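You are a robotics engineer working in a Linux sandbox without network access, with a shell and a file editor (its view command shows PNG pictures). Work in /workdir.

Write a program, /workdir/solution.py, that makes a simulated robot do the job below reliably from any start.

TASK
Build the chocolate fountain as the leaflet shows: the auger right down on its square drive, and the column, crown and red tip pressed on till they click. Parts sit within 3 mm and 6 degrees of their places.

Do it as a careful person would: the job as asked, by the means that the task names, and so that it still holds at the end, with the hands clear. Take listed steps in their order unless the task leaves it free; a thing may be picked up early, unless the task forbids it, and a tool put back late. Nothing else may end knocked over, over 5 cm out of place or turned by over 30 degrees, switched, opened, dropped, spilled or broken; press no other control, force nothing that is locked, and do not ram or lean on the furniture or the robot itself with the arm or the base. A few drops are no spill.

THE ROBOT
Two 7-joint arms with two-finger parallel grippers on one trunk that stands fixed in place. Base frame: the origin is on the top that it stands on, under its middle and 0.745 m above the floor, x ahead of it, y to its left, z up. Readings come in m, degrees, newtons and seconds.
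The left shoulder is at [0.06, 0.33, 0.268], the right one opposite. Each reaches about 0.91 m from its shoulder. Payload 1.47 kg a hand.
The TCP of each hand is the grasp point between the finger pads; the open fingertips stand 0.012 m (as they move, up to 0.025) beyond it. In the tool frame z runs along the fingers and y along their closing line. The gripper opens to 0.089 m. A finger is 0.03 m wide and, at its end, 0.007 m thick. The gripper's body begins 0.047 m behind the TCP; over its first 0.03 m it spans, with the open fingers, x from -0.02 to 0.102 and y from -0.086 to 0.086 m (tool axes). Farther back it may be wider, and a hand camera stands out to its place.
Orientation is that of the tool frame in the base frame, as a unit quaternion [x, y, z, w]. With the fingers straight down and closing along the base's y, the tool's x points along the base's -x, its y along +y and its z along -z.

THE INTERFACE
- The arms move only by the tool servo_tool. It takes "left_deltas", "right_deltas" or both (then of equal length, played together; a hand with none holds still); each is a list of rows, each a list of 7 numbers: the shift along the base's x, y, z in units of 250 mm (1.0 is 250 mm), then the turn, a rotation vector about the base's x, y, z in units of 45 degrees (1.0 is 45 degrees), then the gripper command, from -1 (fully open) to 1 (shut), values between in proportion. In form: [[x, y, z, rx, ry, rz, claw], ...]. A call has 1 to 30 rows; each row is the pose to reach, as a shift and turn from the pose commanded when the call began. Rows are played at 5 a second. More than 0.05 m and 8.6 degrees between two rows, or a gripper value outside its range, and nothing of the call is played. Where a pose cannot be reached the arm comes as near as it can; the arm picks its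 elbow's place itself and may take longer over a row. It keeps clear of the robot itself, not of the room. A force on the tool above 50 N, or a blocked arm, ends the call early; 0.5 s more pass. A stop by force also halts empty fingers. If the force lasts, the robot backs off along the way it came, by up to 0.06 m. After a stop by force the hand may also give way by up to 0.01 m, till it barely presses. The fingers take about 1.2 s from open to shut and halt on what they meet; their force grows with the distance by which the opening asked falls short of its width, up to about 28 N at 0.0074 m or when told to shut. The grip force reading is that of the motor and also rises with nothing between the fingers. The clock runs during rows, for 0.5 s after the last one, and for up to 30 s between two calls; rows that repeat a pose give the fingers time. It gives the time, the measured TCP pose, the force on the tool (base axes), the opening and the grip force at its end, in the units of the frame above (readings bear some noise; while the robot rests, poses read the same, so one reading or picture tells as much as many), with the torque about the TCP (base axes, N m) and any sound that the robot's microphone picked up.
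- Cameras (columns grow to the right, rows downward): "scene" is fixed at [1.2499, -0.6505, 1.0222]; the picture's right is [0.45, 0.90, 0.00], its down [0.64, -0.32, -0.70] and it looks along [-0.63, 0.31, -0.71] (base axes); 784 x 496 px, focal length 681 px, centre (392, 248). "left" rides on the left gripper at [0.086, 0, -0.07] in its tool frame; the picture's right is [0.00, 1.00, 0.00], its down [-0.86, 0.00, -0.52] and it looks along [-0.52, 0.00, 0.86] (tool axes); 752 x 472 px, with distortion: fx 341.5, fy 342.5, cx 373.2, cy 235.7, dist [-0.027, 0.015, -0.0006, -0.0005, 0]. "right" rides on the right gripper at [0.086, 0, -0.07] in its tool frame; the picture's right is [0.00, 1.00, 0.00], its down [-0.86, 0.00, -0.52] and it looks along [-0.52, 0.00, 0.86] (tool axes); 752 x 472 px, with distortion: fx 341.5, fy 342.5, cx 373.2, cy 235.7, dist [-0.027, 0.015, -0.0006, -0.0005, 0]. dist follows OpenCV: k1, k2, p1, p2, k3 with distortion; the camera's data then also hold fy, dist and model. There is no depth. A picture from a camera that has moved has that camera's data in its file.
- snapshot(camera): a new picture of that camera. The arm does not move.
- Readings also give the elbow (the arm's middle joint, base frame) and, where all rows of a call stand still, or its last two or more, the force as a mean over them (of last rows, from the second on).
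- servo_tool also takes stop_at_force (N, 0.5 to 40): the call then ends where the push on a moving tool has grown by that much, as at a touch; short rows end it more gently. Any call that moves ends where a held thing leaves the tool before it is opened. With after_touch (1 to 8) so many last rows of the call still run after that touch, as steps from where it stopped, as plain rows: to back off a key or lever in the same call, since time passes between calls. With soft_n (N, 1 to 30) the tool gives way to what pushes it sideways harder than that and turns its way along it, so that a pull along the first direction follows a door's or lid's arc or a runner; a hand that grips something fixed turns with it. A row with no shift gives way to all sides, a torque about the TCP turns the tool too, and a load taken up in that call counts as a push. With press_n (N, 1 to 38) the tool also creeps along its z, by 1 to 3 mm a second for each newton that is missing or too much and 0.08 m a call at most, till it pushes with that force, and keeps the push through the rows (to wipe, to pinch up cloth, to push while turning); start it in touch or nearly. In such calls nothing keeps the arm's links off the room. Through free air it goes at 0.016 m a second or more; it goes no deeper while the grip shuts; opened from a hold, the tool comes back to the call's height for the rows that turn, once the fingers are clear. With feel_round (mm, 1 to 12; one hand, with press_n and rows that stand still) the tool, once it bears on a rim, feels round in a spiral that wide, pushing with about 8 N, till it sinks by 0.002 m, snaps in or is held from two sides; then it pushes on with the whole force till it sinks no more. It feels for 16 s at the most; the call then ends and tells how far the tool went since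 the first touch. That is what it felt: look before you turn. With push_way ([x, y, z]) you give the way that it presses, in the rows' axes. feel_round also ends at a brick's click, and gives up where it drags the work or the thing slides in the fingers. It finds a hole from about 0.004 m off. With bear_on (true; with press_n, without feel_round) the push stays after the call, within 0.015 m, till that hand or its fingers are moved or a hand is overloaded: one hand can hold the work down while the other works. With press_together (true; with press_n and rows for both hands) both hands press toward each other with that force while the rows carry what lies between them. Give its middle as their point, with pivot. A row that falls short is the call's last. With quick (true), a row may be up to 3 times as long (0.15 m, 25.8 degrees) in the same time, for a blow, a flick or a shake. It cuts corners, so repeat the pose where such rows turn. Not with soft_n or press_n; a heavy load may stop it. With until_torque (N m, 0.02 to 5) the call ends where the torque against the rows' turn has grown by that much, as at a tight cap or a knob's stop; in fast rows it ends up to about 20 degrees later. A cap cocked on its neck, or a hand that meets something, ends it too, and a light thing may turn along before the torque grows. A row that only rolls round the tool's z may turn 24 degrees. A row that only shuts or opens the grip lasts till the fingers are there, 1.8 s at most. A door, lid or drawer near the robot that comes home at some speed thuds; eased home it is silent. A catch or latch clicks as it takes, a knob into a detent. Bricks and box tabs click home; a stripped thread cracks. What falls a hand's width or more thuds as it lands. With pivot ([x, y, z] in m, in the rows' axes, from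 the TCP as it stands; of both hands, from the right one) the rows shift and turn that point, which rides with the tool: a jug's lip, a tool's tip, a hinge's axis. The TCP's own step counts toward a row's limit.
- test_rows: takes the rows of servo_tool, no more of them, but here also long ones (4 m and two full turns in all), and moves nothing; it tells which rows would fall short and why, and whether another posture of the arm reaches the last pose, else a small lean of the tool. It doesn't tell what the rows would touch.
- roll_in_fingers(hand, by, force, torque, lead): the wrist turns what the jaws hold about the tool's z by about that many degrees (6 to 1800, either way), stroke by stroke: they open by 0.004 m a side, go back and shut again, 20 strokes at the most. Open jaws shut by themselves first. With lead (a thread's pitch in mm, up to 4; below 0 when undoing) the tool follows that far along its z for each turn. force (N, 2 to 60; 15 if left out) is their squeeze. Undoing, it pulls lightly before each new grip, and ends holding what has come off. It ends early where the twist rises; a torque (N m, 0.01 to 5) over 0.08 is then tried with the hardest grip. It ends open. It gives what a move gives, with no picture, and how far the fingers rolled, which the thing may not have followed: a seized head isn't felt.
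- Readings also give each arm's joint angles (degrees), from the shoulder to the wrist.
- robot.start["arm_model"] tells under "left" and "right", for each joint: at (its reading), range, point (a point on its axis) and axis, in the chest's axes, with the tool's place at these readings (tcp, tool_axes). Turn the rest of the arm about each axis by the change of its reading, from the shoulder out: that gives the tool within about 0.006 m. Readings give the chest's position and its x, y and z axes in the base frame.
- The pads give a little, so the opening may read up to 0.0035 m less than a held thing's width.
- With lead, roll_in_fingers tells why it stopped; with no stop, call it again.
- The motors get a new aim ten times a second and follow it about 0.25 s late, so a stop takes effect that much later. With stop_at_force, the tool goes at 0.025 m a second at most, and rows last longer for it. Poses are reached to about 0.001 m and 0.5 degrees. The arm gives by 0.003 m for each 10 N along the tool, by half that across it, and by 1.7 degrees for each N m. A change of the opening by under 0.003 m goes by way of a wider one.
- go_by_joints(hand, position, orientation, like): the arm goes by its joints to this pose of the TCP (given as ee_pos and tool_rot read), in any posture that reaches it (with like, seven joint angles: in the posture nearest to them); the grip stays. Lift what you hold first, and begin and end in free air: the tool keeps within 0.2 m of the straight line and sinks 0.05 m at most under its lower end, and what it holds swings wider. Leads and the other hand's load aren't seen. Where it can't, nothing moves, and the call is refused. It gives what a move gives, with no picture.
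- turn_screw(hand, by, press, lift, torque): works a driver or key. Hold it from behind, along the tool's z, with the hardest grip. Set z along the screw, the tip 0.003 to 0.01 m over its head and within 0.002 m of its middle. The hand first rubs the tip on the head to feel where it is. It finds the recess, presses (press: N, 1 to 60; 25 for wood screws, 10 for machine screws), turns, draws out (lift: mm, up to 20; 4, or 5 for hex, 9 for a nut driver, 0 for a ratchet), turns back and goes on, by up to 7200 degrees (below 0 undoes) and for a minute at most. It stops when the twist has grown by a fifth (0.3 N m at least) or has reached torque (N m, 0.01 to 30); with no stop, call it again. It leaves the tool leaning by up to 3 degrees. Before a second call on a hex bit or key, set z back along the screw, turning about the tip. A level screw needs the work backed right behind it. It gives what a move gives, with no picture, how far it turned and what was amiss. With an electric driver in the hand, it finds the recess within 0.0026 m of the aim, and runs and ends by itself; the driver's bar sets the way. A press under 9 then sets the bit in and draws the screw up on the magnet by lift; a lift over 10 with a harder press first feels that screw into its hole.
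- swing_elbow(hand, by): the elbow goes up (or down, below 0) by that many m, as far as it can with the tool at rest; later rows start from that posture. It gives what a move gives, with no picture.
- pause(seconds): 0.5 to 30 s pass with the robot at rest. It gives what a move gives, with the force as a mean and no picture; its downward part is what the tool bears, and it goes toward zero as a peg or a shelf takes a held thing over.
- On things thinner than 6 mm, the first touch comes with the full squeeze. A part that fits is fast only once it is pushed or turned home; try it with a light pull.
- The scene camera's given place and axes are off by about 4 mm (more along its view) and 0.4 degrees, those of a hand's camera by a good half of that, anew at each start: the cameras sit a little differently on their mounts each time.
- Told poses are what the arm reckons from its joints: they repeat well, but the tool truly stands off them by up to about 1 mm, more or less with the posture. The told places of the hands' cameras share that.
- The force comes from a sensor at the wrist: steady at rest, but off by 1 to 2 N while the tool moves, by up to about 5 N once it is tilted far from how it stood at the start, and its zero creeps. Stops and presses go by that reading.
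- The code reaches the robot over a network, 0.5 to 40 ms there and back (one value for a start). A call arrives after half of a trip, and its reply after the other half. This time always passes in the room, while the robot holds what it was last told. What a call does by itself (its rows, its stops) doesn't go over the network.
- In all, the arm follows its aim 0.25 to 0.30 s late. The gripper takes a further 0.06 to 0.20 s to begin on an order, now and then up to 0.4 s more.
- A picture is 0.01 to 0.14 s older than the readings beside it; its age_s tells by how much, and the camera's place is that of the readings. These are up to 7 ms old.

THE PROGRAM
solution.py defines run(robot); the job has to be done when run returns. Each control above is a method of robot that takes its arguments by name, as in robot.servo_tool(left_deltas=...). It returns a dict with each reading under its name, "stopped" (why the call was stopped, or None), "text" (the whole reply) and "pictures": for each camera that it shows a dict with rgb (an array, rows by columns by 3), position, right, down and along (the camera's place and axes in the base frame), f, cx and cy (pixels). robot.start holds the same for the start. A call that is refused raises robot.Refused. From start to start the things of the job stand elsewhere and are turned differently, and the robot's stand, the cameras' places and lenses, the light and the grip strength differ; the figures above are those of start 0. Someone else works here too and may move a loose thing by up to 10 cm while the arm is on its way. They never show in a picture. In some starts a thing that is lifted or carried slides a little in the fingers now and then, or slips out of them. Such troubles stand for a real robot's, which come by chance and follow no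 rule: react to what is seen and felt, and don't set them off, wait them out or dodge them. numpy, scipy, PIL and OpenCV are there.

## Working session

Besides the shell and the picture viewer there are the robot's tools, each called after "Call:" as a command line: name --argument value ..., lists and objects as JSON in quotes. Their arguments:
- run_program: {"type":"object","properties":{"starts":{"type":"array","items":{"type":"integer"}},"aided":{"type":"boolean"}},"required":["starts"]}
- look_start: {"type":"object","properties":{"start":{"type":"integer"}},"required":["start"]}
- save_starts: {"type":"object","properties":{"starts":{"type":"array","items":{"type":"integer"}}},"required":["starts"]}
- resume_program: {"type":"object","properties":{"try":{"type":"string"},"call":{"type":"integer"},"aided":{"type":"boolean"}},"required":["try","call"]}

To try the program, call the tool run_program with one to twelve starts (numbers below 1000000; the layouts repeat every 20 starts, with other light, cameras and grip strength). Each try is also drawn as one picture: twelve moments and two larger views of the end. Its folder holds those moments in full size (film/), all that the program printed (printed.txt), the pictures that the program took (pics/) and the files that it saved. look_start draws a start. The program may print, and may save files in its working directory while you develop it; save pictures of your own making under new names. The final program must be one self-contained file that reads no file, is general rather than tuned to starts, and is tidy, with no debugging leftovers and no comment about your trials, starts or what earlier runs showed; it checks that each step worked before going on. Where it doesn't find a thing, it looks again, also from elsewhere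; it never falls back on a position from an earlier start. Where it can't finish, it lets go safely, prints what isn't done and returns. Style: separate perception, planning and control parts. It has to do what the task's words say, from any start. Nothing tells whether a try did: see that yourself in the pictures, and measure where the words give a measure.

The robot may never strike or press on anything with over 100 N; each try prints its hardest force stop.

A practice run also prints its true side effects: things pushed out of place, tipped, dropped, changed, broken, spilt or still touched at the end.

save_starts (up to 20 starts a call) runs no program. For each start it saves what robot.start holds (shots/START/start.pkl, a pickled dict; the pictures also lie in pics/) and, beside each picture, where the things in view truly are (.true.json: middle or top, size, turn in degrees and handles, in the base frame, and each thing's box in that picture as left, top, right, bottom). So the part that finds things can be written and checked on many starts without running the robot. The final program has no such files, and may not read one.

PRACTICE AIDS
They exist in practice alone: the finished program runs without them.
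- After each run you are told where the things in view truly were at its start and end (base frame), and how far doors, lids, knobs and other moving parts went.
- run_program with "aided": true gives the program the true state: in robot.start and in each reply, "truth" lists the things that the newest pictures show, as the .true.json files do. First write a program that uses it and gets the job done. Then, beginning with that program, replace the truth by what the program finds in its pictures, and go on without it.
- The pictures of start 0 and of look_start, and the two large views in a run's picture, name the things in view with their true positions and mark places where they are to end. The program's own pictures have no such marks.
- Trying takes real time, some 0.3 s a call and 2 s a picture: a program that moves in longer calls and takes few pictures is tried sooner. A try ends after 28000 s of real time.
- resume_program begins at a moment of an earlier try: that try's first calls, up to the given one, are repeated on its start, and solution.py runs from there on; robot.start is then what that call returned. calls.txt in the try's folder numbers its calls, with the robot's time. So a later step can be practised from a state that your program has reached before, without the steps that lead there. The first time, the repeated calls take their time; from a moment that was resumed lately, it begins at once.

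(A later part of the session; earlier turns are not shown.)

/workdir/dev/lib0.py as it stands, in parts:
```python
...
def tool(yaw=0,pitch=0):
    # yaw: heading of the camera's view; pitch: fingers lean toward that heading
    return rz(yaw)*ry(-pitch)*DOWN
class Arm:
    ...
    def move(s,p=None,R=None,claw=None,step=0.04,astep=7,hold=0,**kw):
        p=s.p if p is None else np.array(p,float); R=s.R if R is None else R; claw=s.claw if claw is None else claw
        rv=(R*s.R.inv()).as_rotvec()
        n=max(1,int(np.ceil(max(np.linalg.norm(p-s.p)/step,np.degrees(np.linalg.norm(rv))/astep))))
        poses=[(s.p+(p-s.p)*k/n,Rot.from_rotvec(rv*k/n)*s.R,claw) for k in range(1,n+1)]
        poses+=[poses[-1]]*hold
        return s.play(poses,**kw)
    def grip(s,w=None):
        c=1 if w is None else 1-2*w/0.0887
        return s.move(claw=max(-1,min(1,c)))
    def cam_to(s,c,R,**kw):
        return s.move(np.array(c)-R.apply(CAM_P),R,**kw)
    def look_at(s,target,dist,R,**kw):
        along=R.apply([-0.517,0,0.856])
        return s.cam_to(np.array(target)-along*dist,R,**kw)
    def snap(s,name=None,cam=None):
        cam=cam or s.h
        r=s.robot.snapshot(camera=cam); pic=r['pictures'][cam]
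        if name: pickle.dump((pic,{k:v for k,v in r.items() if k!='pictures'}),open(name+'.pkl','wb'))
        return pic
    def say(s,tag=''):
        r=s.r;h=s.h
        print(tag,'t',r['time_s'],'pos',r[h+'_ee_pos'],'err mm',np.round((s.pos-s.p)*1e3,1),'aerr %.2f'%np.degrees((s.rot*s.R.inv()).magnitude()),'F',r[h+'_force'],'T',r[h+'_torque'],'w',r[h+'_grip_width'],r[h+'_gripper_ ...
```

View /workdir/tmp/a.png

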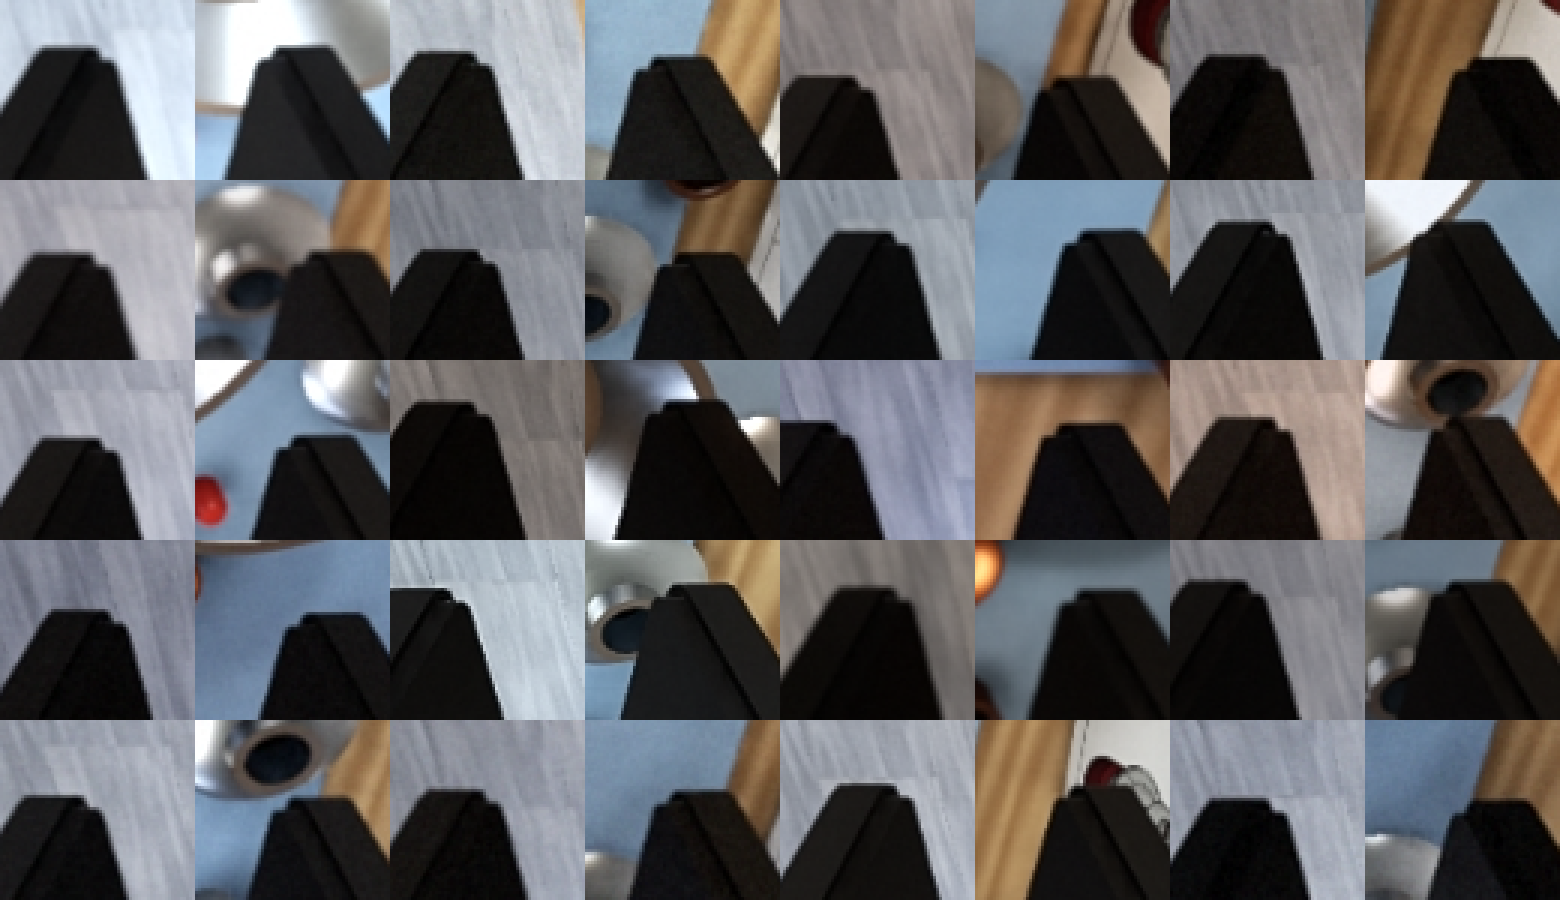

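```bash
cd /workdir; cat > tmp/q.py <<'E'
import pickle,numpy as np
for s in range(20):
    d=pickle.load(open(f'shots/{s}/start.pkl','rb'))
    print(s,d['right_joint angles'],d['right_elbow'],d['arm_model']['right']['point'][0],d['arm_model']['right']['axis'][0],d['arm_model']['right']['axis'][6],d['left_joint angles'],d['arm_model']['left']['point'][0])
p,d=pickle.load(open('runs/003_start0/base0.pkl','rb'))
print({k:v for k,v in p.items() if k!='rgb'}); print(d)
E
python3 tmp/q.py
```

```text
0 [-47.0, -31.8, 25.7, 129.5, 13.4, 80.0, 152.9] [-0.001, -0.231, 0.5421] [0.06, -0.33, 0.0] [0.0, 0.0, 1.0] [-0.0017, -0.0003, -1.0] [32.5, -8.0, 8.2, 110.8, 1.2, 77.0, -139.7] [0.06, 0.33, 0.0]
1 [74.2, -42.0, -45.1, 131.5, -28.6, 82.1, -138.2] [0.0499, -0.502, 0.5102] [0.06, -0.33, 0.0] [0.0, 0.0, 1.0] [0.0002, -0.0005, -1.0] [49.3, -17.1, -11.3, 113.1, -3.4, 83.8, -141.2] [0.06, 0.33, 0.0]
2 [73.4, -42.5, -41.6, 125.6, -26.8, 89.1, -139.1] [0.0448, -0.502, 0.511] [0.06, -0.33, 0.0] [0.0, 0.0, 1.0] [-0.0005, -0.0026, -1.0] [37.7, -18.0, 8.3, 112.0, 2.6, 85.8, -134.5] [0.06, 0.33, 0.0]
3 [61.2, -44.5, -24.0, 126.3, -16.6, 95.5, -138.0] [-0.0039, -0.49, 0.5111] [0.06, -0.33, 0.0] [0.0, 0.0, 1.0] [-0.0013, 0.0, -1.0] [32.5, -9.8, 7.0, 114.8, 1.3, 75.0, -140.9] [0.06, 0.33, 0.0]
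4 [73.7, -52.7, -38.1, 124.1, -29.9, 100.3, -137.6] [0.0329, -0.539, 0.4779] [0.06, -0.33, 0.0] [0.0, 0.0, 1.0] [0.0006, 0.0008, -1.0] [32.0, -7.4, 8.9, 107.9, 1.2, 79.4, -139.3] [0.06, 0.33, 0.0]
5 [74.1, -47.7, -38.8, 121.3, -27.9, 98.1, -138.7] [0.04, -0.5209, 0.4961] [0.06, -0.33, 0.0] [0.0, 0.0, 1.0] [0.0008, 0.0012, -1.0] [26.4, 6.3, 12.1, 88.7, -1.4, 85.1, -141.4] [0.06, 0.33, 0.0]
6 [71.5, -55.5, -38.2, 128.6, -31.1, 98.7, -137.8] [0.021, -0.547, 0.4679] [0.06, -0.33, 0.0] [0.0, 0.0, 1.0] [0.0016, 0.0, -1.0] [30.8, -8.4, 9.3, 107.7, 1.4, 80.5, -140.1] [0.06, 0.33, 0.0]
7 [-52.4, -45.5, 28.4, 128.1, 19.9, 93.4, 149.6] [-0.0281, -0.1751, 0.506] [0.06, -0.33, 0.0] [0.0, 0.0, 1.0] [0.0019, -0.0004, -1.0] [36.8, -7.8, 4.2, 112.2, 0.6, 75.5, -139.1] [0.06, 0.33, 0.0]
8 [60.9, -42.7, -42.1, 128.7, -27.1, 86.1, -150.7] [0.008, -0.4962, 0.5099] [0.06, -0.33, 0.0] [0.0, 0.0, 1.0] [-0.0002, 0.0002, -1.0] [46.0, -10.9, -6.0, 116.7, -1.2, 74.2, -139.6] [0.06, 0.33, 0.0]
9 [-58.4, -36.8, 44.7, 129.3, 25.3, 79.8, 155.2] [0.0152, -0.187, 0.525] [0.06, -0.33, 0.0] [0.0, 0.0, 1.0] [0.0003, 0.0, -1.0] [34.8, -16.0, 11.9, 108.7, 3.1, 87.0, -134.1] [0.06, 0.33, 0.0]
10 [-32.5, 34.5, 45.3, 81.5, -24.7, 74.2, -165.6] [0.246, -0.4039, 0.4889] [0.06, -0.33, 0.0] [0.0, 0.0, 1.0] [0.0001, 0.0001, -1.0] [26.4, 6.1, 11.6, 86.8, -1.2, 87.3, -142.0] [0.06, 0.33, 0.0]
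11 [64.4, -53.4, -33.7, 125.6, -27.0, 101.3, -142.9] [-0.0042, -0.5311, 0.4781] [0.06, -0.33, 0.0] [0.0, 0.0, 1.0] [0.0004, -0.0001, -1.0] [23.9, 6.3, 15.0, 97.7, -1.7, 76.3, -140.8] [0.06, 0.33, 0.0]
12 [-60.3, -26.7, 41.9, 121.5, 17.9, 79.7, 155.1] [0.0432, -0.2289, 0.5467] [0.06, -0.33, 0.0] [0.0, 0.0, 1.0] [-0.0004, 0.0037, -1.0] [42.8, -15.4, 5.4, 109.3, 1.3, 86.2, -132.2] [0.06, 0.33, 0.0]
13 [87.1, -44.7, -51.4, 113.6, -33.5, 96.9, -138.9] [0.092, -0.5149, 0.4991] [0.06, -0.33, 0.0] [0.0, 0.0, 1.0] [-0.0029, 0.0003, -1.0] [37.4, -15.5, -0.7, 119.4, -0.2, 76.1, -143.2] [0.06, 0.33, 0.0]
14 [-68.1, -15.2, 41.4, 114.9, 10.3, 76.7, 150.0] [0.0779, -0.2811, 0.561] [0.06, -0.33, 0.0] [0.0, 0.0, 1.0] [0.001, 0.0002, -1.0] [47.9, -6.8, 5.5, 100.2, 0.6, 86.4, -126.6] [0.06, 0.33, 0.0]
15 [71.2, -48.3, -39.5, 127.2, -28.4, 93.2, -139.3] [0.0301, -0.522, 0.4932] [0.06, -0.33, 0.0] [0.0, 0.0, 1.0] [0.0006, 0.0, -1.0] [32.5, -10.2, 6.8, 113.9, 1.3, 76.3, -141.1] [0.06, 0.33, 0.0]
16 [71.3, -48.4, -39.4, 126.8, -28.4, 93.7, -139.3] [0.0302, -0.523, 0.493] [0.06, -0.33, 0.0] [0.0, 0.0, 1.0] [-0.0003, 0.0004, -1.0] [40.0, -16.4, 7.0, 108.4, 2.0, 88.0, -133.5] [0.06, 0.33, 0.0]
17 [70.1, -50.0, -38.8, 128.5, -29.0, 93.9, -139.4] [0.023, -0.5279, 0.488] [0.06, -0.33, 0.0] [0.0, 0.0, 1.0] [0.0022, -0.0023, -1.0] [44.4, -15.9, 3.8, 110.6, 1.1, 85.2, -132.0] [0.06, 0.33, 0.0]
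18 [64.9, -45.1, -25.3, 123.9, -17.8, 98.1, -136.1] [0.0061, -0.4969, 0.508] [0.06, -0.33, 0.0] [0.0, 0.0, 1.0] [-0.0016, -0.0011, -1.0] [35.5, -10.5, 3.9, 114.7, 0.8, 75.6, -140.9] [0.06, 0.33, 0.0]
19 [71.8, -48.4, -38.9, 125.1, -28.2, 95.6, -139.4] [0.031, -0.5232, 0.4932] [0.06, -0.33, 0.0] [0.0, 0.0, 1.0] [-0.0018, -0.0023, -1.0] [31.4, -6.8, 10.1, 114.0, 1.3, 72.6, -138.7] [0.06, 0.33, 0.0]
{'position': array([ 0.3881, -0.2553,  0.2307]), 'right': array([5.0e-04, 1.0e+00, 2.1e-03]), 'down': array([ 0.8573, -0.0014,  0.5149]), 'along': array([ 0.5149,  0.0016, -0.8573]), 'f': 341.5, 'cx': 373.2, 'cy': 235.7, 'fy': 342.5, 'dist': array([-0.027 ,  0.015 , -0.0006, -0.0005,  0.    ]), 'model': 'radial', 'age_s': 0.025}
{'stopped': None, 'text': 'taken', 'taken': '', 'truth': [{'name': 'white auger', 'centre': [0.72, -0.085, 0.099], 'size': [0.023, 0.023, 0.178], 'yaw': 0.0, 'tilt': 0, 'foot_top_z': [0.01, 0.188]}, {'name': 'brown spacer', 'centre': [0.199, -0.093, 0.019], 'size': [0.042, 0.042, 0.018], 'yaw': 35.0, 'tilt': 0, 'foot_top_z': [0.01, 0.028]}, {'name': 'large fountain tier', 'centre': [0.38, -0.1, 0.023], 'size': [0.12, 0.12, 0.026], 'yaw': 0.0, 'tilt': 0, 'foot_top_z': [0.01, 0.036]}, {'name': 'brown spacer', 'centre': [0.172, -0.174, 0.016], 'size': [0.042, 0.042, 0.018], 'yaw': 14.0, 'tilt': 23, 'foot_top_z': [-0.002, 0.035]}, {'name': 'medium fountain tier', 'centre': [0.605, -0.089, 0.023], 'size': [0.096, 0.096, 0.026], 'yaw': -80.0, 'tilt': 0, 'foot_top_z': [0.01, 0.036]}, {'name': 'brown spacer', 'centre': [0.767, -0.156, 0.019], 'size': [0.042, 0.042, 0.018], 'yaw': -120.0, 'tilt': 0, 'foot_top_z': [0.01, 0.028]}, {'name': 'small fountain tier', 'centre': [0.181, -0.29, 0.023], 'size': [0.072, 0.072, 0.026], 'yaw': -130.0, 'tilt': 0, 'foot_top_z':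 [0.01, 0.036]}, {'name': 'fountain column', 'centre': [0.262, -0.316, 0.091], 'size': [0.03, 0.03, 0.162], 'yaw': -94.0, 'tilt': 0, 'foot_top_z': [0.01, 0.172]}, {'name': 'copper crown', 'centre': [0.645, -0.305, 0.019], 'size': [0.056, 0.056, 0.018], 'yaw': 0.0, 'tilt': 0, 'foot_top_z': [0.01, 0.028]}, {'name': 'red auger tip', 'centre': [0.663, -0.248, 0.02], 'size': [0.018, 0.018, 0.02], 'yaw': 118.0, 'tilt': 0, 'foot_top_z': [0.01, 0.03]}, {'name': 'chocolate fountain base', 'centre': [0.49, -0.255, 0.052], 'size': [0.182, 0.182, 0.084], 'yaw': 0.0, 'tilt': 0, 'foot_top_z': [0.01, 0.094]}, {'name': 'blue party board', 'centre': [0.49, -0.195, 0.028], 'size': [0.62, 0.31, 0.055], 'yaw': 0.0, 'tilt': 0, 'foot_top_z': [0.0, 0.055]}, {'name': 'chocolate fountain leaflet', 'centre': [0.51, 0.128, 0.133], 'size': [0.42, 0.193, 0.265], 'yaw': 1.0, 'tilt': 0, 'foot_top_z': [0.0, 0.265]}, {'name': 'fridge door', 'centre': [0.311, 0.726, 0.517], 'handles': [[0.23, 0.98, 0.179]], 'moves': 'turns', 'axis': [0.0, 0.0, 1.0], 'pivot': [0.3, 0.437, 0.52], 'now': 0.0, 'shut_open': [0.0, 112.0]}]}
```

```bash
cd /workdir; cat > dev/kin.py <<'E'
import numpy as np
from scipy.spatial.transform import Rotation as Rot
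class Kin:
    def __init__(s,start,hand):
        m=start['arm_model'][hand]
        C=np.array(start['chest axes']).T; o=np.array(start['chest position'])
        s.q0=np.radians(m['at']); s.lim=np.radians(m['range'])
        s.pt=np.array(m['point'])@C.T+o; s.ax=np.array(m['axis'])@C.T; s.ax/=np.linalg.norm(s.ax,axis=1)[:,None]
        s.tcp=C@np.array(m['tcp'])+o; s.R0=C@np.array(m['tool_axes']).T
    def fk(s,q):
        R=np.eye(3); t=np.zeros(3); P=[];A=[]
        for i in range(7):
            P.append(R@s.pt[i]+t); A.append(R@s.ax[i])
            Ri=Rot.from_rotvec(s.ax[i]*(q[i]-s.q0[i])).as_matrix()
            t=t+R@(s.pt[i]-Ri@s.pt[i]); R=R@Ri
        return R@s.tcp+t,R@s.R0,np.array(P),np.array(A)
E
python3 -c "
import sys; sys.path.insert(0,'dev')
from kin import *
import pickle
np.set_printoptions(precision=4,suppress=True)
for s in (0,1):
  d=pickle.load(open(f'shots/{s}/start.pkl','rb'))
  for h in ('right','left'):
    k=Kin(d,h); p,R,P,A=k.fk(np.zeros(7)); print(h,p,'\n',R,'\n',np.hstack([P,A]))
d=pickle.load(open(f'shots/0/start.pkl','rb'));k=Kin(d,'right')
print(k.fk(np.radians([-142.9, -58.6, 130.3, 23.5, 61.5, 97.9, 112.8]))[0],[0.6497, 0.063, 0.3138])
print(k.fk(np.radians([-123.5, -58.4, 106.9, 94.1, 58.3, 73.4, 151.9]))[0],[0.6426, -0.2803, 0.104])
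"

```

```text
right [-0.0408 -0.3298  1.1506] 
 [[-1.     -0.0002  0.    ]
 [ 0.0002 -1.     -0.    ]
 [ 0.     -0.      1.    ]] 
 [[ 0.06   -0.3299  0.2682  0.      0.      1.    ]
 [ 0.06   -0.3299  0.2682  0.0001  1.      0.    ]
 [ 0.06   -0.3299  0.5613  0.     -0.      1.    ]
 [ 0.1125 -0.3299  0.5613  0.0001  1.     -0.    ]
 [ 0.0351 -0.3299  0.9038 -0.0001  0.      1.    ]
 [ 0.0351 -0.3299  0.9038  0.0002  1.     -0.    ]
 [-0.0409 -0.3298  1.0008  0.     -0.      1.    ]]
left [-0.0409  0.33    1.1505] 
 [[-1.     -0.     -0.0001]
 [ 0.     -1.     -0.    ]
 [-0.0001 -0.      1.    ]] 
 [[ 0.06    0.3301  0.2682  0.      0.     -1.    ]
 [ 0.06    0.3301  0.2682 -0.      1.      0.    ]
 [ 0.06    0.3301  0.5612  0.     -0.     -1.    ]
 [ 0.1125  0.3301  0.5612 -0.      1.      0.    ]
 [ 0.035   0.3301  0.9038 -0.      0.     -1.    ]
 [ 0.035   0.3301  0.9038  0.0001  1.      0.    ]
 [-0.0409  0.3301  1.0007  0.0001  0.     -1.    ]]
right [-0.0411 -0.33    1.1501] 
 [[-1.     -0.0001 -0.    ]
 [ 0.0001 -1.     -0.    ]
 [-0.     -0.      1.    ]] 
 [[ 0.0598 -0.33    0.2678  0.      0.      1.    ]
 [ 0.0598 -0.33    0.2678  0.0002  1.      0.    ]
 [ 0.0599 -0.33    0.5608  0.0001  0.      1.    ]
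 [ 0.1124 -0.33    0.5608  0.0001  1.      0.    ]
 [ 0.0349 -0.33    0.9034  0.     -0.0001  1.    ]
 [ 0.0349 -0.33    0.9034  0.0002  1.      0.    ]
 [-0.0411 -0.33    1.0003 -0.     -0.      1.    ]]
left [-0.041   0.33    1.1501] 
 [[-1.     -0.0003 -0.0001]
 [ 0.0003 -1.     -0.    ]
 [-0.0001 -0.      1.    ]] 
 [[ 0.06    0.33    0.2678  0.      0.     -1.    ]
 [ 0.06    0.33    0.2678  0.0003  1.      0.    ]
 [ 0.06    0.33    0.5608 -0.      0.     -1.    ]
 [ 0.1125  0.33    0.5608  0.0003  1.      0.    ]
 [ 0.0349  0.33    0.9033  0.0001 -0.     -1.    ]
 [ 0.0349  0.33    0.9033  0.0003  1.      0.    ]
 [-0.041   0.33    1.0003  0.0001  0.     -1.    ]]
[0.6502 0.0629 0.3135] [0.6497, 0.063, 0.3138]
[ 0.6426 -0.2802  0.1038] [0.6426, -0.2803, 0.104]
```

View /workdir/runs/003_start0/film.png

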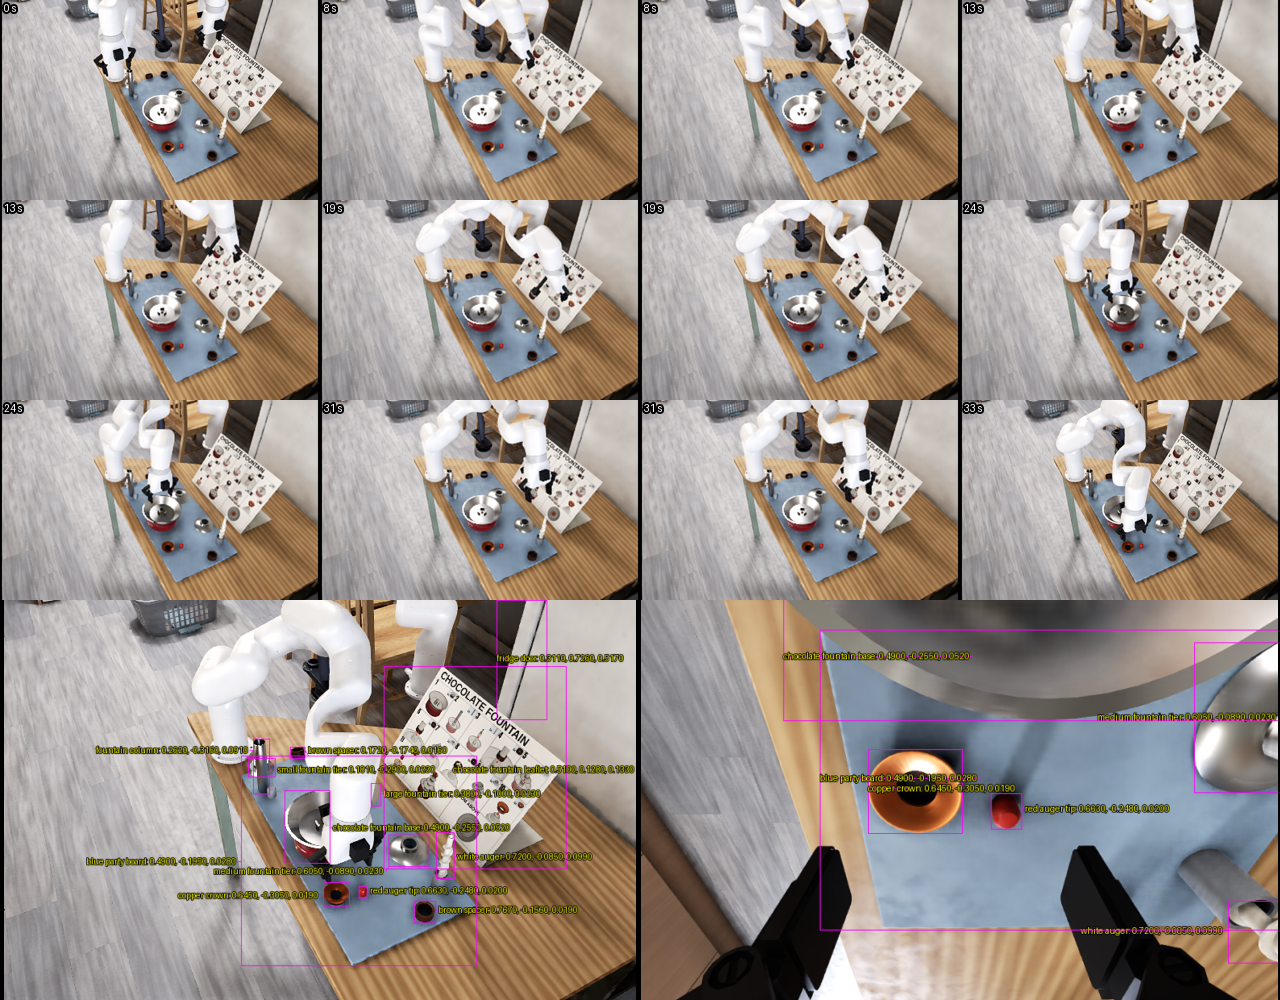

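```bash
cd /workdir; cat dev/lib0.py > solution.py; cat >> solution.py <<'E'
def run(robot):
    a=Arm(robot,'right'); l=Arm(robot,'left')
    T={}
    for t in robot.start['truth']: T.setdefault(t['name'],[]).append(np.array(t['centre']))
    l.move([0.35,0.15,0.45]); l.cam_to([0.40,0.02,0.40],tool(-90,59),hold=2); l.say('left')
    a.move([0.40,-0.25,0.36],tool(30)); a.say()
    a.move([0.40,-0.25,0.34],tool(0),hold=2); a.say(); l.snap('g_open'); a.snap('r_open')
    a.grip(0.042); a.move(hold=3); a.say(); l.snap('g_42'); a.snap('r_42')
    a.grip(); a.move(hold=3); a.say(); l.snap('g_0'); a.snap('r_0')
    a.move([0.40,-0.25,0.34],tool(90),claw=-1,hold=2); a.say(); l.snap('g_open90')
    a.grip(0.042); a.move(hold=3); a.say(); l.snap('g_42_90')
    a.grip(0.089)
    def show(name,c,z,yaw,w=0.07,up=0.0,pitch=0):
        a.move([c[0],c[1],0.34],tool(yaw,pitch),claw=1-2*w/0.0887)
        a.move([c[0],c[1],z+0.06],hold=2); a.snap(name+'_pre')
        a.move([c[0],c[1],z],step=0.01,hold=2); a.say(name+' down'); a.snap(name+'_at')
        a.grip(); a.say('grip')
        a.move([c[0],c[1],z+0.06],step=0.01); a.move([c[0],c[1],0.34],hold=3); a.say('lifted'); a.snap(name+'_held')
        a.move([0.40,-0.16,0.42+up],tool(0),hold=2); a.say(); l.snap(name+'_side')
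        a.move([0.40,-0.16,0.42+up*0.3],tool(90,60),hold=2); a.say(); l.snap(name+'_under')
        a.move([0.40,-0.2,0.40],tool(yaw,pitch))
        a.move([c[0],c[1],0.34]); a.move([c[0],c[1],z+0.05],hold=1)
        a.move([c[0],c[1],z-0.002],step=0.005,stop_at_force=4); a.say('put')
        a.grip(w); a.move([c[0],c[1],0.34],step=0.03)
    show('large',T['large fountain tier'][0],0.049,30)
    show('crown',T['copper crown'][0],0.037,60,w=0.08)
    show('tip',T['red auger tip'][0],0.038,90,w=0.04)
    show('column',T['fountain column'][0],0.17,30,w=0.06,up=0.06)
    c=T['white auger'][0]
    a.look_at(c,0.17,tool(45,20),hold=2); a.say(); a.snap('auger1')
    a.move(a.p+[0,0,0.1])
    c=T['brown spacer'][2]
    a.look_at(c,0.15,tool(20,25),hold=2); a.say(); a.snap('spacer1')
    a.move(a.p+[0,0,0.15])
    for i,(y,p,d) in enumerate([(90,20,0.14),(60,0,0.14),(140,-20,0.15),(20,-31,0.16),(180,10,0.16)]):
        a.look_at([0.49,-0.255,0.09],d+0.03,tool(y,p),hold=2); a.say(); a.snap('base%d'%i)
E
```

```text
(no output)
```

Call:
run_program --starts '[0]' --aided true

```text
start 0: the program ran to its end; ended at 184 s after 112 calls; force stops 0; side effects: none; picture: runs/004_start0/film.png
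truly, at the start (base frame, m): white auger middle [0.72, -0.085, 0.099], turned 0.0 degrees; brown spacer middle [0.199, -0.093, 0.019], turned 35.0 degrees; large fountain tier middle [0.38, -0.1, 0.023], turned 0.0 degrees; brown spacer middle [0.172, -0.174, 0.016], turned 14.0 degrees; medium fountain tier middle [0.605, -0.089, 0.023], turned -80.0 degrees; brown spacer middle [0.767, -0.156, 0.019], turned -120.0 degrees; small fountain tier middle [0.181, -0.29, 0.023], turned -130.0 degrees; fountain column middle [0.262, -0.316, 0.091], turned -94.0 degrees; copper crown middle [0.645, -0.305, 0.019], turned 0.0 degrees; red auger tip middle [0.663, -0.248, 0.02], turned 118.0 degrees; chocolate fountain leaflet middle [0.51, 0.128, 0.133], turned 1.0 degrees; chocolate fountain base middle [0.49, -0.255, 0.052], turned 0.0 degrees; blue party board middle [0.49, -0.195, 0.028], turned 0.0 degrees
truly, at the end (base frame, m): white auger middle [0.72, -0.086, 0.099], turned -3.0 degrees; large fountain tier middle [0.38, -0.1, 0.023], turned 0.0 degrees; brown spacer middle [0.172, -0.174, 0.016], turned 14.0 degrees; medium fountain tier middle [0.605, -0.089, 0.023], turned -80.0 degrees; brown spacer middle [0.767, -0.156, 0.019], turned -120.0 degrees; small fountain tier middle [0.181, -0.29, 0.023], turned -130.0 degrees; fountain column middle [0.318, -0.254, 0.091], turned -106.0 degrees; copper crown middle [0.589, -0.261, 0.019], turned 5.0 degrees; red auger tip middle [0.662, -0.247, 0.02], turned 118.0 degrees; chocolate fountain base middle [0.49, -0.255, 0.052], turned 0.0 degrees; blue party board middle [0.49, -0.195, 0.028], turned 0.0 degrees; chocolate fountain leaflet middle [0.51, 0.128, 0.133], turned 1.0 degrees
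: 'thud', 'hardest press of base, trunk or arm so far': '80 N', 'stops so far': 1, 'stopped in row 9 (right hand)': 'the held thing left the tool; the commanded pose is now the measured one'}
 t 143.9 pos [0.3995, -0.1603, 0.4383] err mm [-0.5 -0.3  0.3] aerr 0.18 F [0.2, -0.3, -0.7] T [0.12, 0.0, 0.04] w 0.0 23.1 q [-35.3, -28.3, 19.6, 124.5, 66.1, 102.5, 73.4] STOP None {'hardest press of base, trunk or arm so far': '80 N', 'stops so far': 1}
put t 152.7 pos [0.2617, -0.3171, 0.168] err mm [0. 0. 0.] aerr 0.00 F [0.1, 0.2, -0.1] T [-0.02, 0.0, 0.0] w 0.0 23.1 q [-39.9, -71.8, 38.4, 166.7, 36.5, 82.6, 118.5] STOP None {'hardest press of base, trunk or arm so far': '80 N', 'stops so far': 1}
 t 159.7 pos [0.7003, -0.1042, 0.1695] err mm [-0.2  0.3  0.2] aerr 0.32 F [0.5, 0.0, -0.4] T [0.02, 0.04, 0.02] w 0.06 0.0 q [-121.9, -47.5, 121.1, 85.7, 60.0, 59.2, 120.5] STOP None {'hardest press of base, trunk or arm so far': '80 N', 'stops so far': 1}
 t 163.1 pos [0.7507, -0.1615, 0.0756] err mm [-0.3  0.3  0.1] aerr 0.43 F [0.5, 0.0, -0.1] T [0.02, 0.05, 0.02] w 0.06 0.0 q [-127.4, -59.6, 125.1, 85.6, 71.9, 43.2, 134.3] STOP None {'hardest press of base, trunk or arm so far': '80 N', 'stops so far': 1}
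 t 167.6 pos [0.4899, -0.2819, 0.1607] err mm [-0.1  0.7  0.4] aerr 0.23 F [0.2, 0.4, -0.4] T [0.0, 0.01, 0.02] w 0.06 0.0 q [-102.2, 7.8, 101.3, 132.1, 16.1, 50.7, 78.6] STOP None {'hardest press of base, trunk or arm so far': '80 N', 'stops so far': 1}
 t 169.8 pos [0.489, -0.2563, 0.1661] err mm [-0.1  0.3  0.6] aerr 0.28 F [0.1, 0.2, -0.2] T [-0.01, 0.0, 0.0] w 0.06 0.0 q [-111.6, 4.3, 122.0, 130.3, -4.8, 51.8, 133.3] STOP None {'hardest press of base, trunk or arm so far': '80 N', 'stops so far': 1}
 t 173.2 pos [0.4729, -0.2401, 0.1715] err mm [-0.2  0.7  0.1] aerr 0.34 F [0.3, 0.3, -0.1] T [-0.03, 0.03, -0.03] w 0.06 0.0 q [-108.9, 16.8, 129.4, 140.5, -42.2, 48.1, 88.6] STOP None {'hardest press of base, trunk or arm so far': '80 N', 'stops so far': 1}
 t 177.7 pos [0.5254, -0.2416, 0.176] err mm [0.4 0.7 0.3] aerr 0.24 F [-0.1, 0.3, 0.4] T [-0.03, -0.05, 0.02] w 0.0604 0.0 q [-130.1, -40.3, 127.9, 84.2, 19.2, 99.3, 154.9] STOP None {'hardest press of base, trunk or arm so far': '80 N', 'stops so far': 1}
 t 183.5 pos [0.5177, -0.2547, 0.1789] err mm [-0.4  0.3 -0.2] aerr 0.38 F [0.1, 0.2, -0.1] T [-0.01, 0.0, 0.0] w 0.06 0.0 q [-139.5, -11.1, 145.9, 112.2, 8.3, 68.8, 2.6] STOP None {'hardest press of base, trunk or arm so far': '80 N', 'stops so far': 1}
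```

```bash
cd /workdir; cut -c1-420 runs/004_start0/printed.txt | sed "s/'hardest press of base, trunk or arm so far'/HP/" | head -48
```

```text
left t 5.5 pos [0.3698, 0.0004, 0.4425] err mm [0. 0. 0.] aerr 0.00 F [0.1, -0.1, -0.4] T [-0.01, 0.0, -0.01] w 0.0887 0.0 q [94.4, -42.0, -39.0, 125.0, -18.1, 50.4, -174.1] STOP stopped in row 12 (left hand): the arm was blocked (forearm on something outside); the commanded pose is now the measured one {'the left forearm leant on something, up to 80 N': '', HP: '80 N', 'stop
 t 7.2 pos [0.4002, -0.2496, 0.3597] err mm [ 0.2  0.4 -0.3] aerr 0.35 F [0.2, 0.1, -0.1] T [-0.02, 0.02, 0.01] w 0.0887 0.0 q [-33.9, -31.9, 34.1, 118.6, 17.2, 88.5, 145.4] STOP None {HP: '80 N', 'stops so far': 1}
 t 9.1 pos [0.4003, -0.25, 0.3398] err mm [ 0.3  0.  -0.2] aerr 0.34 F [0.3, 0.1, -0.5] T [-0.02, 0.04, 0.01] w 0.0887 0.2 q [-43.1, -36.5, 40.3, 121.7, 22.6, 87.7, 170.4] STOP None {HP: '80 N', 'stops so far': 1}
 t 12.1 pos [0.4003, -0.25, 0.3397] err mm [ 0.3  0.  -0.3] aerr 0.28 F [0.2, 0.0, -0.4] T [0.0, 0.02, 0.01] w 0.0424 0.0 q [-43.1, -36.5, 40.3, 121.7, 22.6, 87.7, 170.4] STOP None {HP: '80 N', 'stops so far': 1}
 t 15.1 pos [0.4003, -0.25, 0.3397] err mm [ 0.3  0.  -0.3] aerr 0.28 F [0.2, 0.0, -0.3] T [0.0, 0.03, 0.01] w 0.0 15.9 q [-43.1, -36.5, 40.3, 121.7, 22.6, 87.7, 170.4] STOP None {HP: '80 N', 'stops so far': 1}
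 t 18.6 pos [0.4003, -0.2501, 0.3398] err mm [ 0.3 -0.1 -0.2] aerr 0.23 F [-0.2, 0.0, -0.3] T [0.0, -0.03, 0.01] w 0.0887 0.0 q [-21.2, -28.7, 26.1, 122.4, 12.4, 83.9, 90.8] STOP None {HP: '80 N', 'stops so far': 1}
 t 21.4 pos [0.4002, -0.2501, 0.3399] err mm [ 0.2 -0.1 -0.1] aerr 0.23 F [-0.3, -0.1, -0.2] T [0.01, -0.05, 0.01] w 0.0424 0.2 q [-21.2, -28.7, 26.1, 122.4, 12.4, 83.9, 90.8] STOP None {HP: '80 N', 'stops so far': 1}
large down t 29.9 pos [0.38, -0.0996, 0.0484] err mm [ 0.   0.4 -0.6] aerr 0.17 F [-0.2, -0.1, -0.2] T [0.01, -0.02, 0.01] w 0.0699 0.2 q [-67.1, -24.2, 105.9, 142.3, 40.2, 37.7, 156.4] STOP None {HP: '80 N', 'stops so far': 1}
grip t 32.0 pos [0.38, -0.0995, 0.0484] err mm [ 0.   0.5 -0.6] aerr 0.17 F [-0.4, 0.1, 0.2] T [0.0, -0.02, 0.01] w 0.042 26.8 q [-67.1, -24.2, 105.9, 142.3, 40.2, 37.7, 156.4] STOP None {HP: '80 N', 'stops so far': 1}
lifted t 36.3 pos [0.3801, -0.0998, 0.34] err mm [0.1 0.2 0. ] aerr 0.17 F [-0.2, 0.2, -1.2] T [-0.03, -0.04, 0.0] w 0.042 26.9 q [-35.1, -33.3, 52.9, 114.1, 26.0, 87.7, 161.6] STOP None {HP: '80 N', 'stops so far': 1}
 t 38.3 pos [0.3999, -0.1597, 0.4199] err mm [-0.1  0.3 -0.1] aerr 0.23 F [-0.2, 0.3, -1.1] T [-0.04, -0.03, 0.0] w 0.042 27.1 q [-58.3, -40.2, 52.0, 99.6, 31.8, 105.3, 175.1] STOP None {HP: '80 N', 'stops so far': 1}
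 t 42.3 pos [0.4004, -0.1599, 0.4199] err mm [ 0.4  0.1 -0.1] aerr 0.30 F [0.2, -0.1, -1.9] T [0.14, 0.0, 0.03] w 0.042 26.5 q [-25.6, -27.2, 13.5, 127.5, 63.7, 96.8, 73.3] STOP None {HP: '80 N', 'stops so far': 1}
put t 51.8 pos [0.3798, -0.0993, 0.0483] err mm [0. 0. 0.] aerr 0.00 F [-0.4, 0.0, 0.2] T [0.02, -0.02, 0.0] w 0.042 27.5 q [-60.9, -44.1, 98.0, 139.6, 60.2, 52.4, 143.3] STOP stopped in row 11 (right hand): the force on the tool changed by as much as was asked; the commanded pose now lies on the row's line, as far along as the tool got {HP: '80 N', 'stops so far': 1, 'stoppe
crown down t 62.4 pos [0.6464, -0.308, 0.0404] err mm [ 1.4 -3.   3.4] aerr 0.50 F [-0.2, -2.2, 6.0] T [0.06, 0.38, 0.1] w 0.0808 1.9 q [-137.3, -50.4, 128.8, 96.0, 45.7, 57.3, 94.9] STOP None {HP: '80 N', 'stops so far': 1}
grip t 64.4 pos [0.6452, -0.3058, 0.0365] err mm [ 0.2 -0.8 -0.5] aerr 0.11 F [-0.1, 0.0, -0.3] T [0.01, -0.02, 0.0] w 0.0 22.7 q [-137.4, -49.7, 130.0, 97.0, 45.2, 55.6, 95.4] STOP None {HP: '80 N', 'stops so far': 1}
lifted t 68.7 pos [0.645, -0.3055, 0.3396] err mm [ 0.  -0.5 -0.4] aerr 0.11 F [0.0, 0.0, -0.4] T [0.01, 0.0, -0.01] w 0.0 22.7 q [-139.8, -35.9, 117.1, 65.9, 31.7, 94.9, 105.6] STOP None {HP: '80 N', 'stops so far': 1}
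 t 71.5 pos [0.4003, -0.1612, 0.42] err mm [ 0.3 -1.2  0. ] aerr 0.16 F [0.1, 0.1, -0.2] T [-0.01, 0.0, 0.01] w 0.0 22.9 q [-65.0, -45.8, 51.8, 99.0, 36.8, 109.1, 170.3] STOP None {HP: '80 N', 'stops so far': 1}
 t 75.5 pos [0.4002, -0.1608, 0.4198] err mm [ 0.2 -0.8 -0.2] aerr 0.19 F [0.4, -0.4, -0.9] T [0.15, 0.02, 0.06] w 0.0 22.8 q [-32.3, -27.8, 18.1, 127.2, 65.3, 99.8, 71.7] STOP None {HP: '80 N', 'stops so far': 1}
put t 86.6 pos [0.6457, -0.3053, 0.035] err mm [0. 0. 0.] aerr 0.00 F [0.1, -0.3, 0.0] T [0.05, 0.01, 0.0] w 0.0 22.5 q [-37.3, 49.5, 49.2, 96.9, -44.4, 55.0, 148.8] STOP None {HP: '80 N', 'stops so far': 1}
tip down t 97.7 pos [0.6627, -0.2482, 0.0378] err mm [-0.3 -0.2 -0.2] aerr 0.23 F [0.1, -0.5, -0.2] T [0.06, 0.01, 0.0] w 0.0409 0.1 q [-31.5, 55.3, 53.1, 89.7, -48.9, 60.7, 125.2] STOP None {HP: '80 N', 'stops so far': 1}
grip t 99.1 pos [0.6627, -0.2482, 0.0377] err mm [-0.3 -0.2 -0.3] aerr 0.23 F [0.3, -0.3, -0.2] T [0.04, 0.04, 0.01] w 0.0177 27.7 q [-31.5, 55.3, 53.1, 89.7, -48.9, 60.7, 125.2] STOP None {HP: '80 N', 'stops so far': 1}
lifted t 103.4 pos [0.662, -0.2482, 0.34] err mm [-1.  -0.2  0. ] aerr 0.20 F [-0.1, 0.0, -0.3] T [0.01, -0.02, 0.0] w 0.0177 27.9 q [-23.2, 42.3, 62.6, 55.1, -37.3, 99.9, 114.6] STOP None {HP: '80 N', 'stops so far': 1}
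 t 107.0 pos [0.3999, -0.1596, 0.4204] err mm [-0.1  0.4  0.4] aerr 0.16 F [0.3, 0.0, -0.2] T [0.0, 0.04, 0.01] w 0.0177 28.3 q [-58.7, -40.3, 52.0, 99.5, 32.0, 105.5, 175.3] STOP None {HP: '80 N', 'stops so far': 1}
 t 111.0 pos [0.4, -0.1603, 0.4202] err mm [ 0.  -0.3  0.2] aerr 0.52 F [0.2, -0.1, -0.8] T [0.12, 0.01, 0.05] w 0.0177 27.8 q [-26.1, -27.4, 13.7, 127.8, 64.0, 97.0, 73.2] STOP None {HP: '80 N', 'stops so far': 1}
put t 121.9 pos [0.6621, -0.2476, 0.0376] err mm [0. 0. 0.] aerr 0.00 F [-1.0, 0.3, 2.4] T [-0.04, 0.06, 0.0] w 0.0177 28.2 q [-23.0, 47.8, 39.3, 91.3, -35.5, 53.9, 118.7] STOP None {HP: '80 N', 'stops so far': 1}
column down t 132.6 pos [0.2625, -0.3168, 0.1687] err mm [ 0.5 -0.8 -1.3] aerr 0.38 F [0.4, 0.1, 0.0] T [-0.01, 0.05, 0.01] w 0.0604 0.1 q [-33.8, -67.7, 34.2, 167.1, 31.8, 78.7, 123.4] STOP None {HP: '80 N', 'stops so far': 1}
grip t 134.2 pos [0.2625, -0.3168, 0.1687] err mm [ 0.5 -0.8 -1.3] aerr 0.38 F [0.1, 0.1, 0.2] T [-0.02, 0.03, 0.0] w 0.0293 27.3 q [-33.8, -67.7, 34.2, 167.1, 31.8, 78.7, 123.4] STOP None {HP: '80 N', 'stops so far': 1}
lifted t 137.8 pos [0.2625, -0.3168, 0.3387] err mm [ 0.5 -0.8 -1.3] aerr 0.38 F [0.2, 0.0, -0.9] T [0.0, 0.01, 0.0] w 0.0293 27.5 q [-40.6, -61.6, 21.6, 138.5, 19.0, 100.8, 123.6] STOP None {HP: '80 N', 'stops so far': 1}
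 t 139.9 pos [0.3923, -0.1682, 0.472] err mm [0. 0. 0.] aerr 0.00 F [0.1, 0.3, -0.2] T [-0.03, 0.01, 0.01] w 0.0 22.8 q [-69.1, -42.1, 50.5, 88.0, 35.3, 116.8, 169.1] STOP stopped in row 9 (right hand): the held thing left the tool; the commanded pose is now the measured one {'heard': 'thud', HP: '80 N', 'stops so far': 1, 'stopped in row 9 (right hand)': 'the held thing left
 t 143.9 pos [0.3995, -0.1603, 0.4383] err mm [-0.5 -0.3  0.3] aerr 0.18 F [0.2, -0.3, -0.7] T [0.12, 0.0, 0.04] w 0.0 23.1 q [-35.3, -28.3, 19.6, 124.5, 66.1, 102.5, 73.4] STOP None {HP: '80 N', 'stops so far': 1}
put t 152.7 pos [0.2617, -0.3171, 0.168] err mm [0. 0. 0.] aerr 0.00 F [0.1, 0.2, -0.1] T [-0.02, 0.0, 0.0] w 0.0 23.1 q [-39.9, -71.8, 38.4, 166.7, 36.5, 82.6, 118.5] STOP None {HP: '80 N', 'stops so far': 1}
 t 159.7 pos [0.7003, -0.1042, 0.1695] err mm [-0.2  0.3  0.2] aerr 0.32 F [0.5, 0.0, -0.4] T [0.02, 0.04, 0.02] w 0.06 0.0 q [-121.9, -47.5, 121.1, 85.7, 60.0, 59.2, 120.5] STOP None {HP: '80 N', 'stops so far': 1}
 t 163.1 pos [0.7507, -0.1615, 0.0756] err mm [-0.3  0.3  0.1] aerr 0.43 F [0.5, 0.0, -0.1] T [0.02, 0.05, 0.02] w 0.06 0.0 q [-127.4, -59.6, 125.1, 85.6, 71.9, 43.2, 134.3] STOP None {HP: '80 N', 'stops so far': 1}
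 t 167.6 pos [0.4899, -0.2819, 0.1607] err mm [-0.1  0.7  0.4] aerr 0.23 F [0.2, 0.4, -0.4] T [0.0, 0.01, 0.02] w 0.06 0.0 q [-102.2, 7.8, 101.3, 132.1, 16.1, 50.7, 78.6] STOP None {HP: '80 N', 'stops so far': 1}
 t 169.8 pos [0.489, -0.2563, 0.1661] err mm [-0.1  0.3  0.6] aerr 0.28 F [0.1, 0.2, -0.2] T [-0.01, 0.0, 0.0] w 0.06 0.0 q [-111.6, 4.3, 122.0, 130.3, -4.8, 51.8, 133.3] STOP None {HP: '80 N', 'stops so far': 1}
 t 173.2 pos [0.4729, -0.2401, 0.1715] err mm [-0.2  0.7  0.1] aerr 0.34 F [0.3, 0.3, -0.1] T [-0.03, 0.03, -0.03] w 0.06 0.0 q [-108.9, 16.8, 129.4, 140.5, -42.2, 48.1, 88.6] STOP None {HP: '80 N', 'stops so far': 1}
 t 177.7 pos [0.5254, -0.2416, 0.176] err mm [0.4 0.7 0.3] aerr 0.24 F [-0.1, 0.3, 0.4] T [-0.03, -0.05, 0.02] w 0.0604 0.0 q [-130.1, -40.3, 127.9, 84.2, 19.2, 99.3, 154.9] STOP None {HP: '80 N', 'stops so far': 1}
 t 183.5 pos [0.5177, -0.2547, 0.1789] err mm [-0.4  0.3 -0.2] aerr 0.38 F [0.1, 0.2, -0.1] T [-0.01, 0.0, 0.0] w 0.06 0.0 q [-139.5, -11.1, 145.9, 112.2, 8.3, 68.8, 2.6] STOP None {HP: '80 N', 'stops so far': 1}
```

View /workdir/runs/004_start0/film.png

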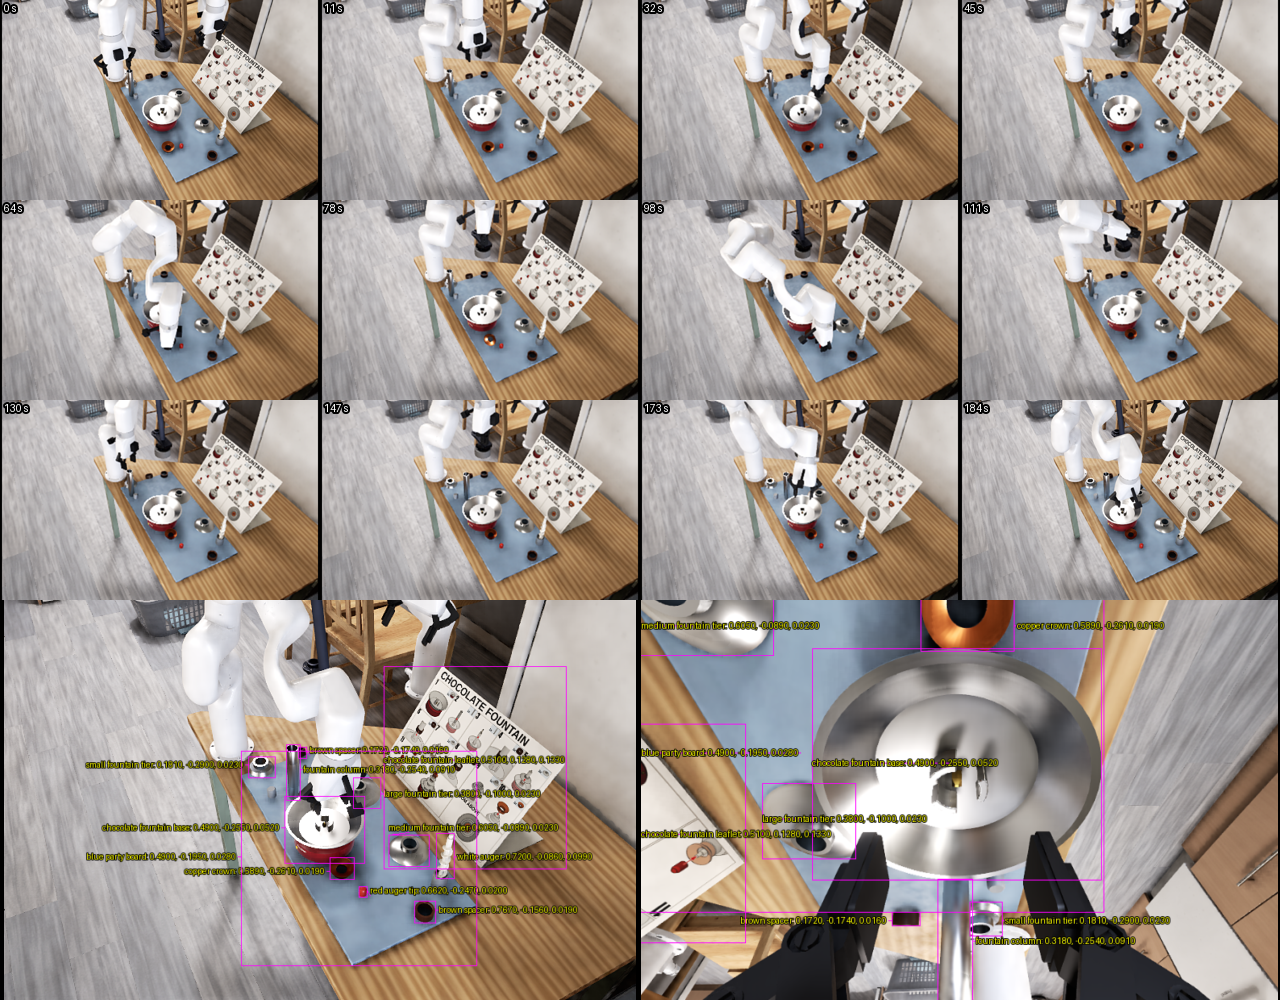

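```bash
cd /workdir; cat > dev/mont.py <<'E'
import sys,pickle,cv2,numpy as np
def load(run,n,flip=True):
    p=pickle.load(open(f'{run}/{n}.pkl','rb'))[0]; im=p['rgb'][:,:,::-1]
    if flip: im=im[::-1,::-1]
    im=im.copy(); cv2.putText(im,n,(5,20),0,0.6,(0,0,255),2); return im
def grid(ims,cols,out):
    h=max(i.shape[0] for i in ims); w=max(i.shape[1] for i in ims)
    ims=[cv2.copyMakeBorder(i,0,h-i.shape[0],0,w-i.shape[1],0) for i in ims]
    while len(ims)%cols: ims.append(ims[0]*0)
    cv2.imwrite(out,np.vstack([np.hstack(ims[i:i+cols]) for i in range(0,len(ims),cols)]))
if __name__=='__main__':
    grid([load(sys.argv[1],n) for n in sys.argv[3:]],2,sys.argv[2])
E
python3 dev/mont.py runs/004_start0 tmp/a.png g_42 g_42_90 large_side large_under crown_pre crown_at; python3 dev/mont.py runs/004_start0 tmp/b.png large_pre large_held tip_held tip_under column_pre column_held; head -c 1500 runs/004_start0/printed.txt | head -1
```

```text
left t 5.5 pos [0.3698, 0.0004, 0.4425] err mm [0. 0. 0.] aerr 0.00 F [0.1, -0.1, -0.4] T [-0.01, 0.0, -0.01] w 0.0887 0.0 q [94.4, -42.0, -39.0, 125.0, -18.1, 50.4, -174.1] STOP stopped in row 12 (left hand): the arm was blocked (forearm on something outside); the commanded pose is now the measured one {'the left forearm leant on something, up to 80 N': '', 'hardest press of base, trunk or arm so far': '80 N', 'stops so far': 1, 'stopped in row 12 (left hand)': 'the arm was blocked (forearm on something outside); the commanded pose is now the measured one'}
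```

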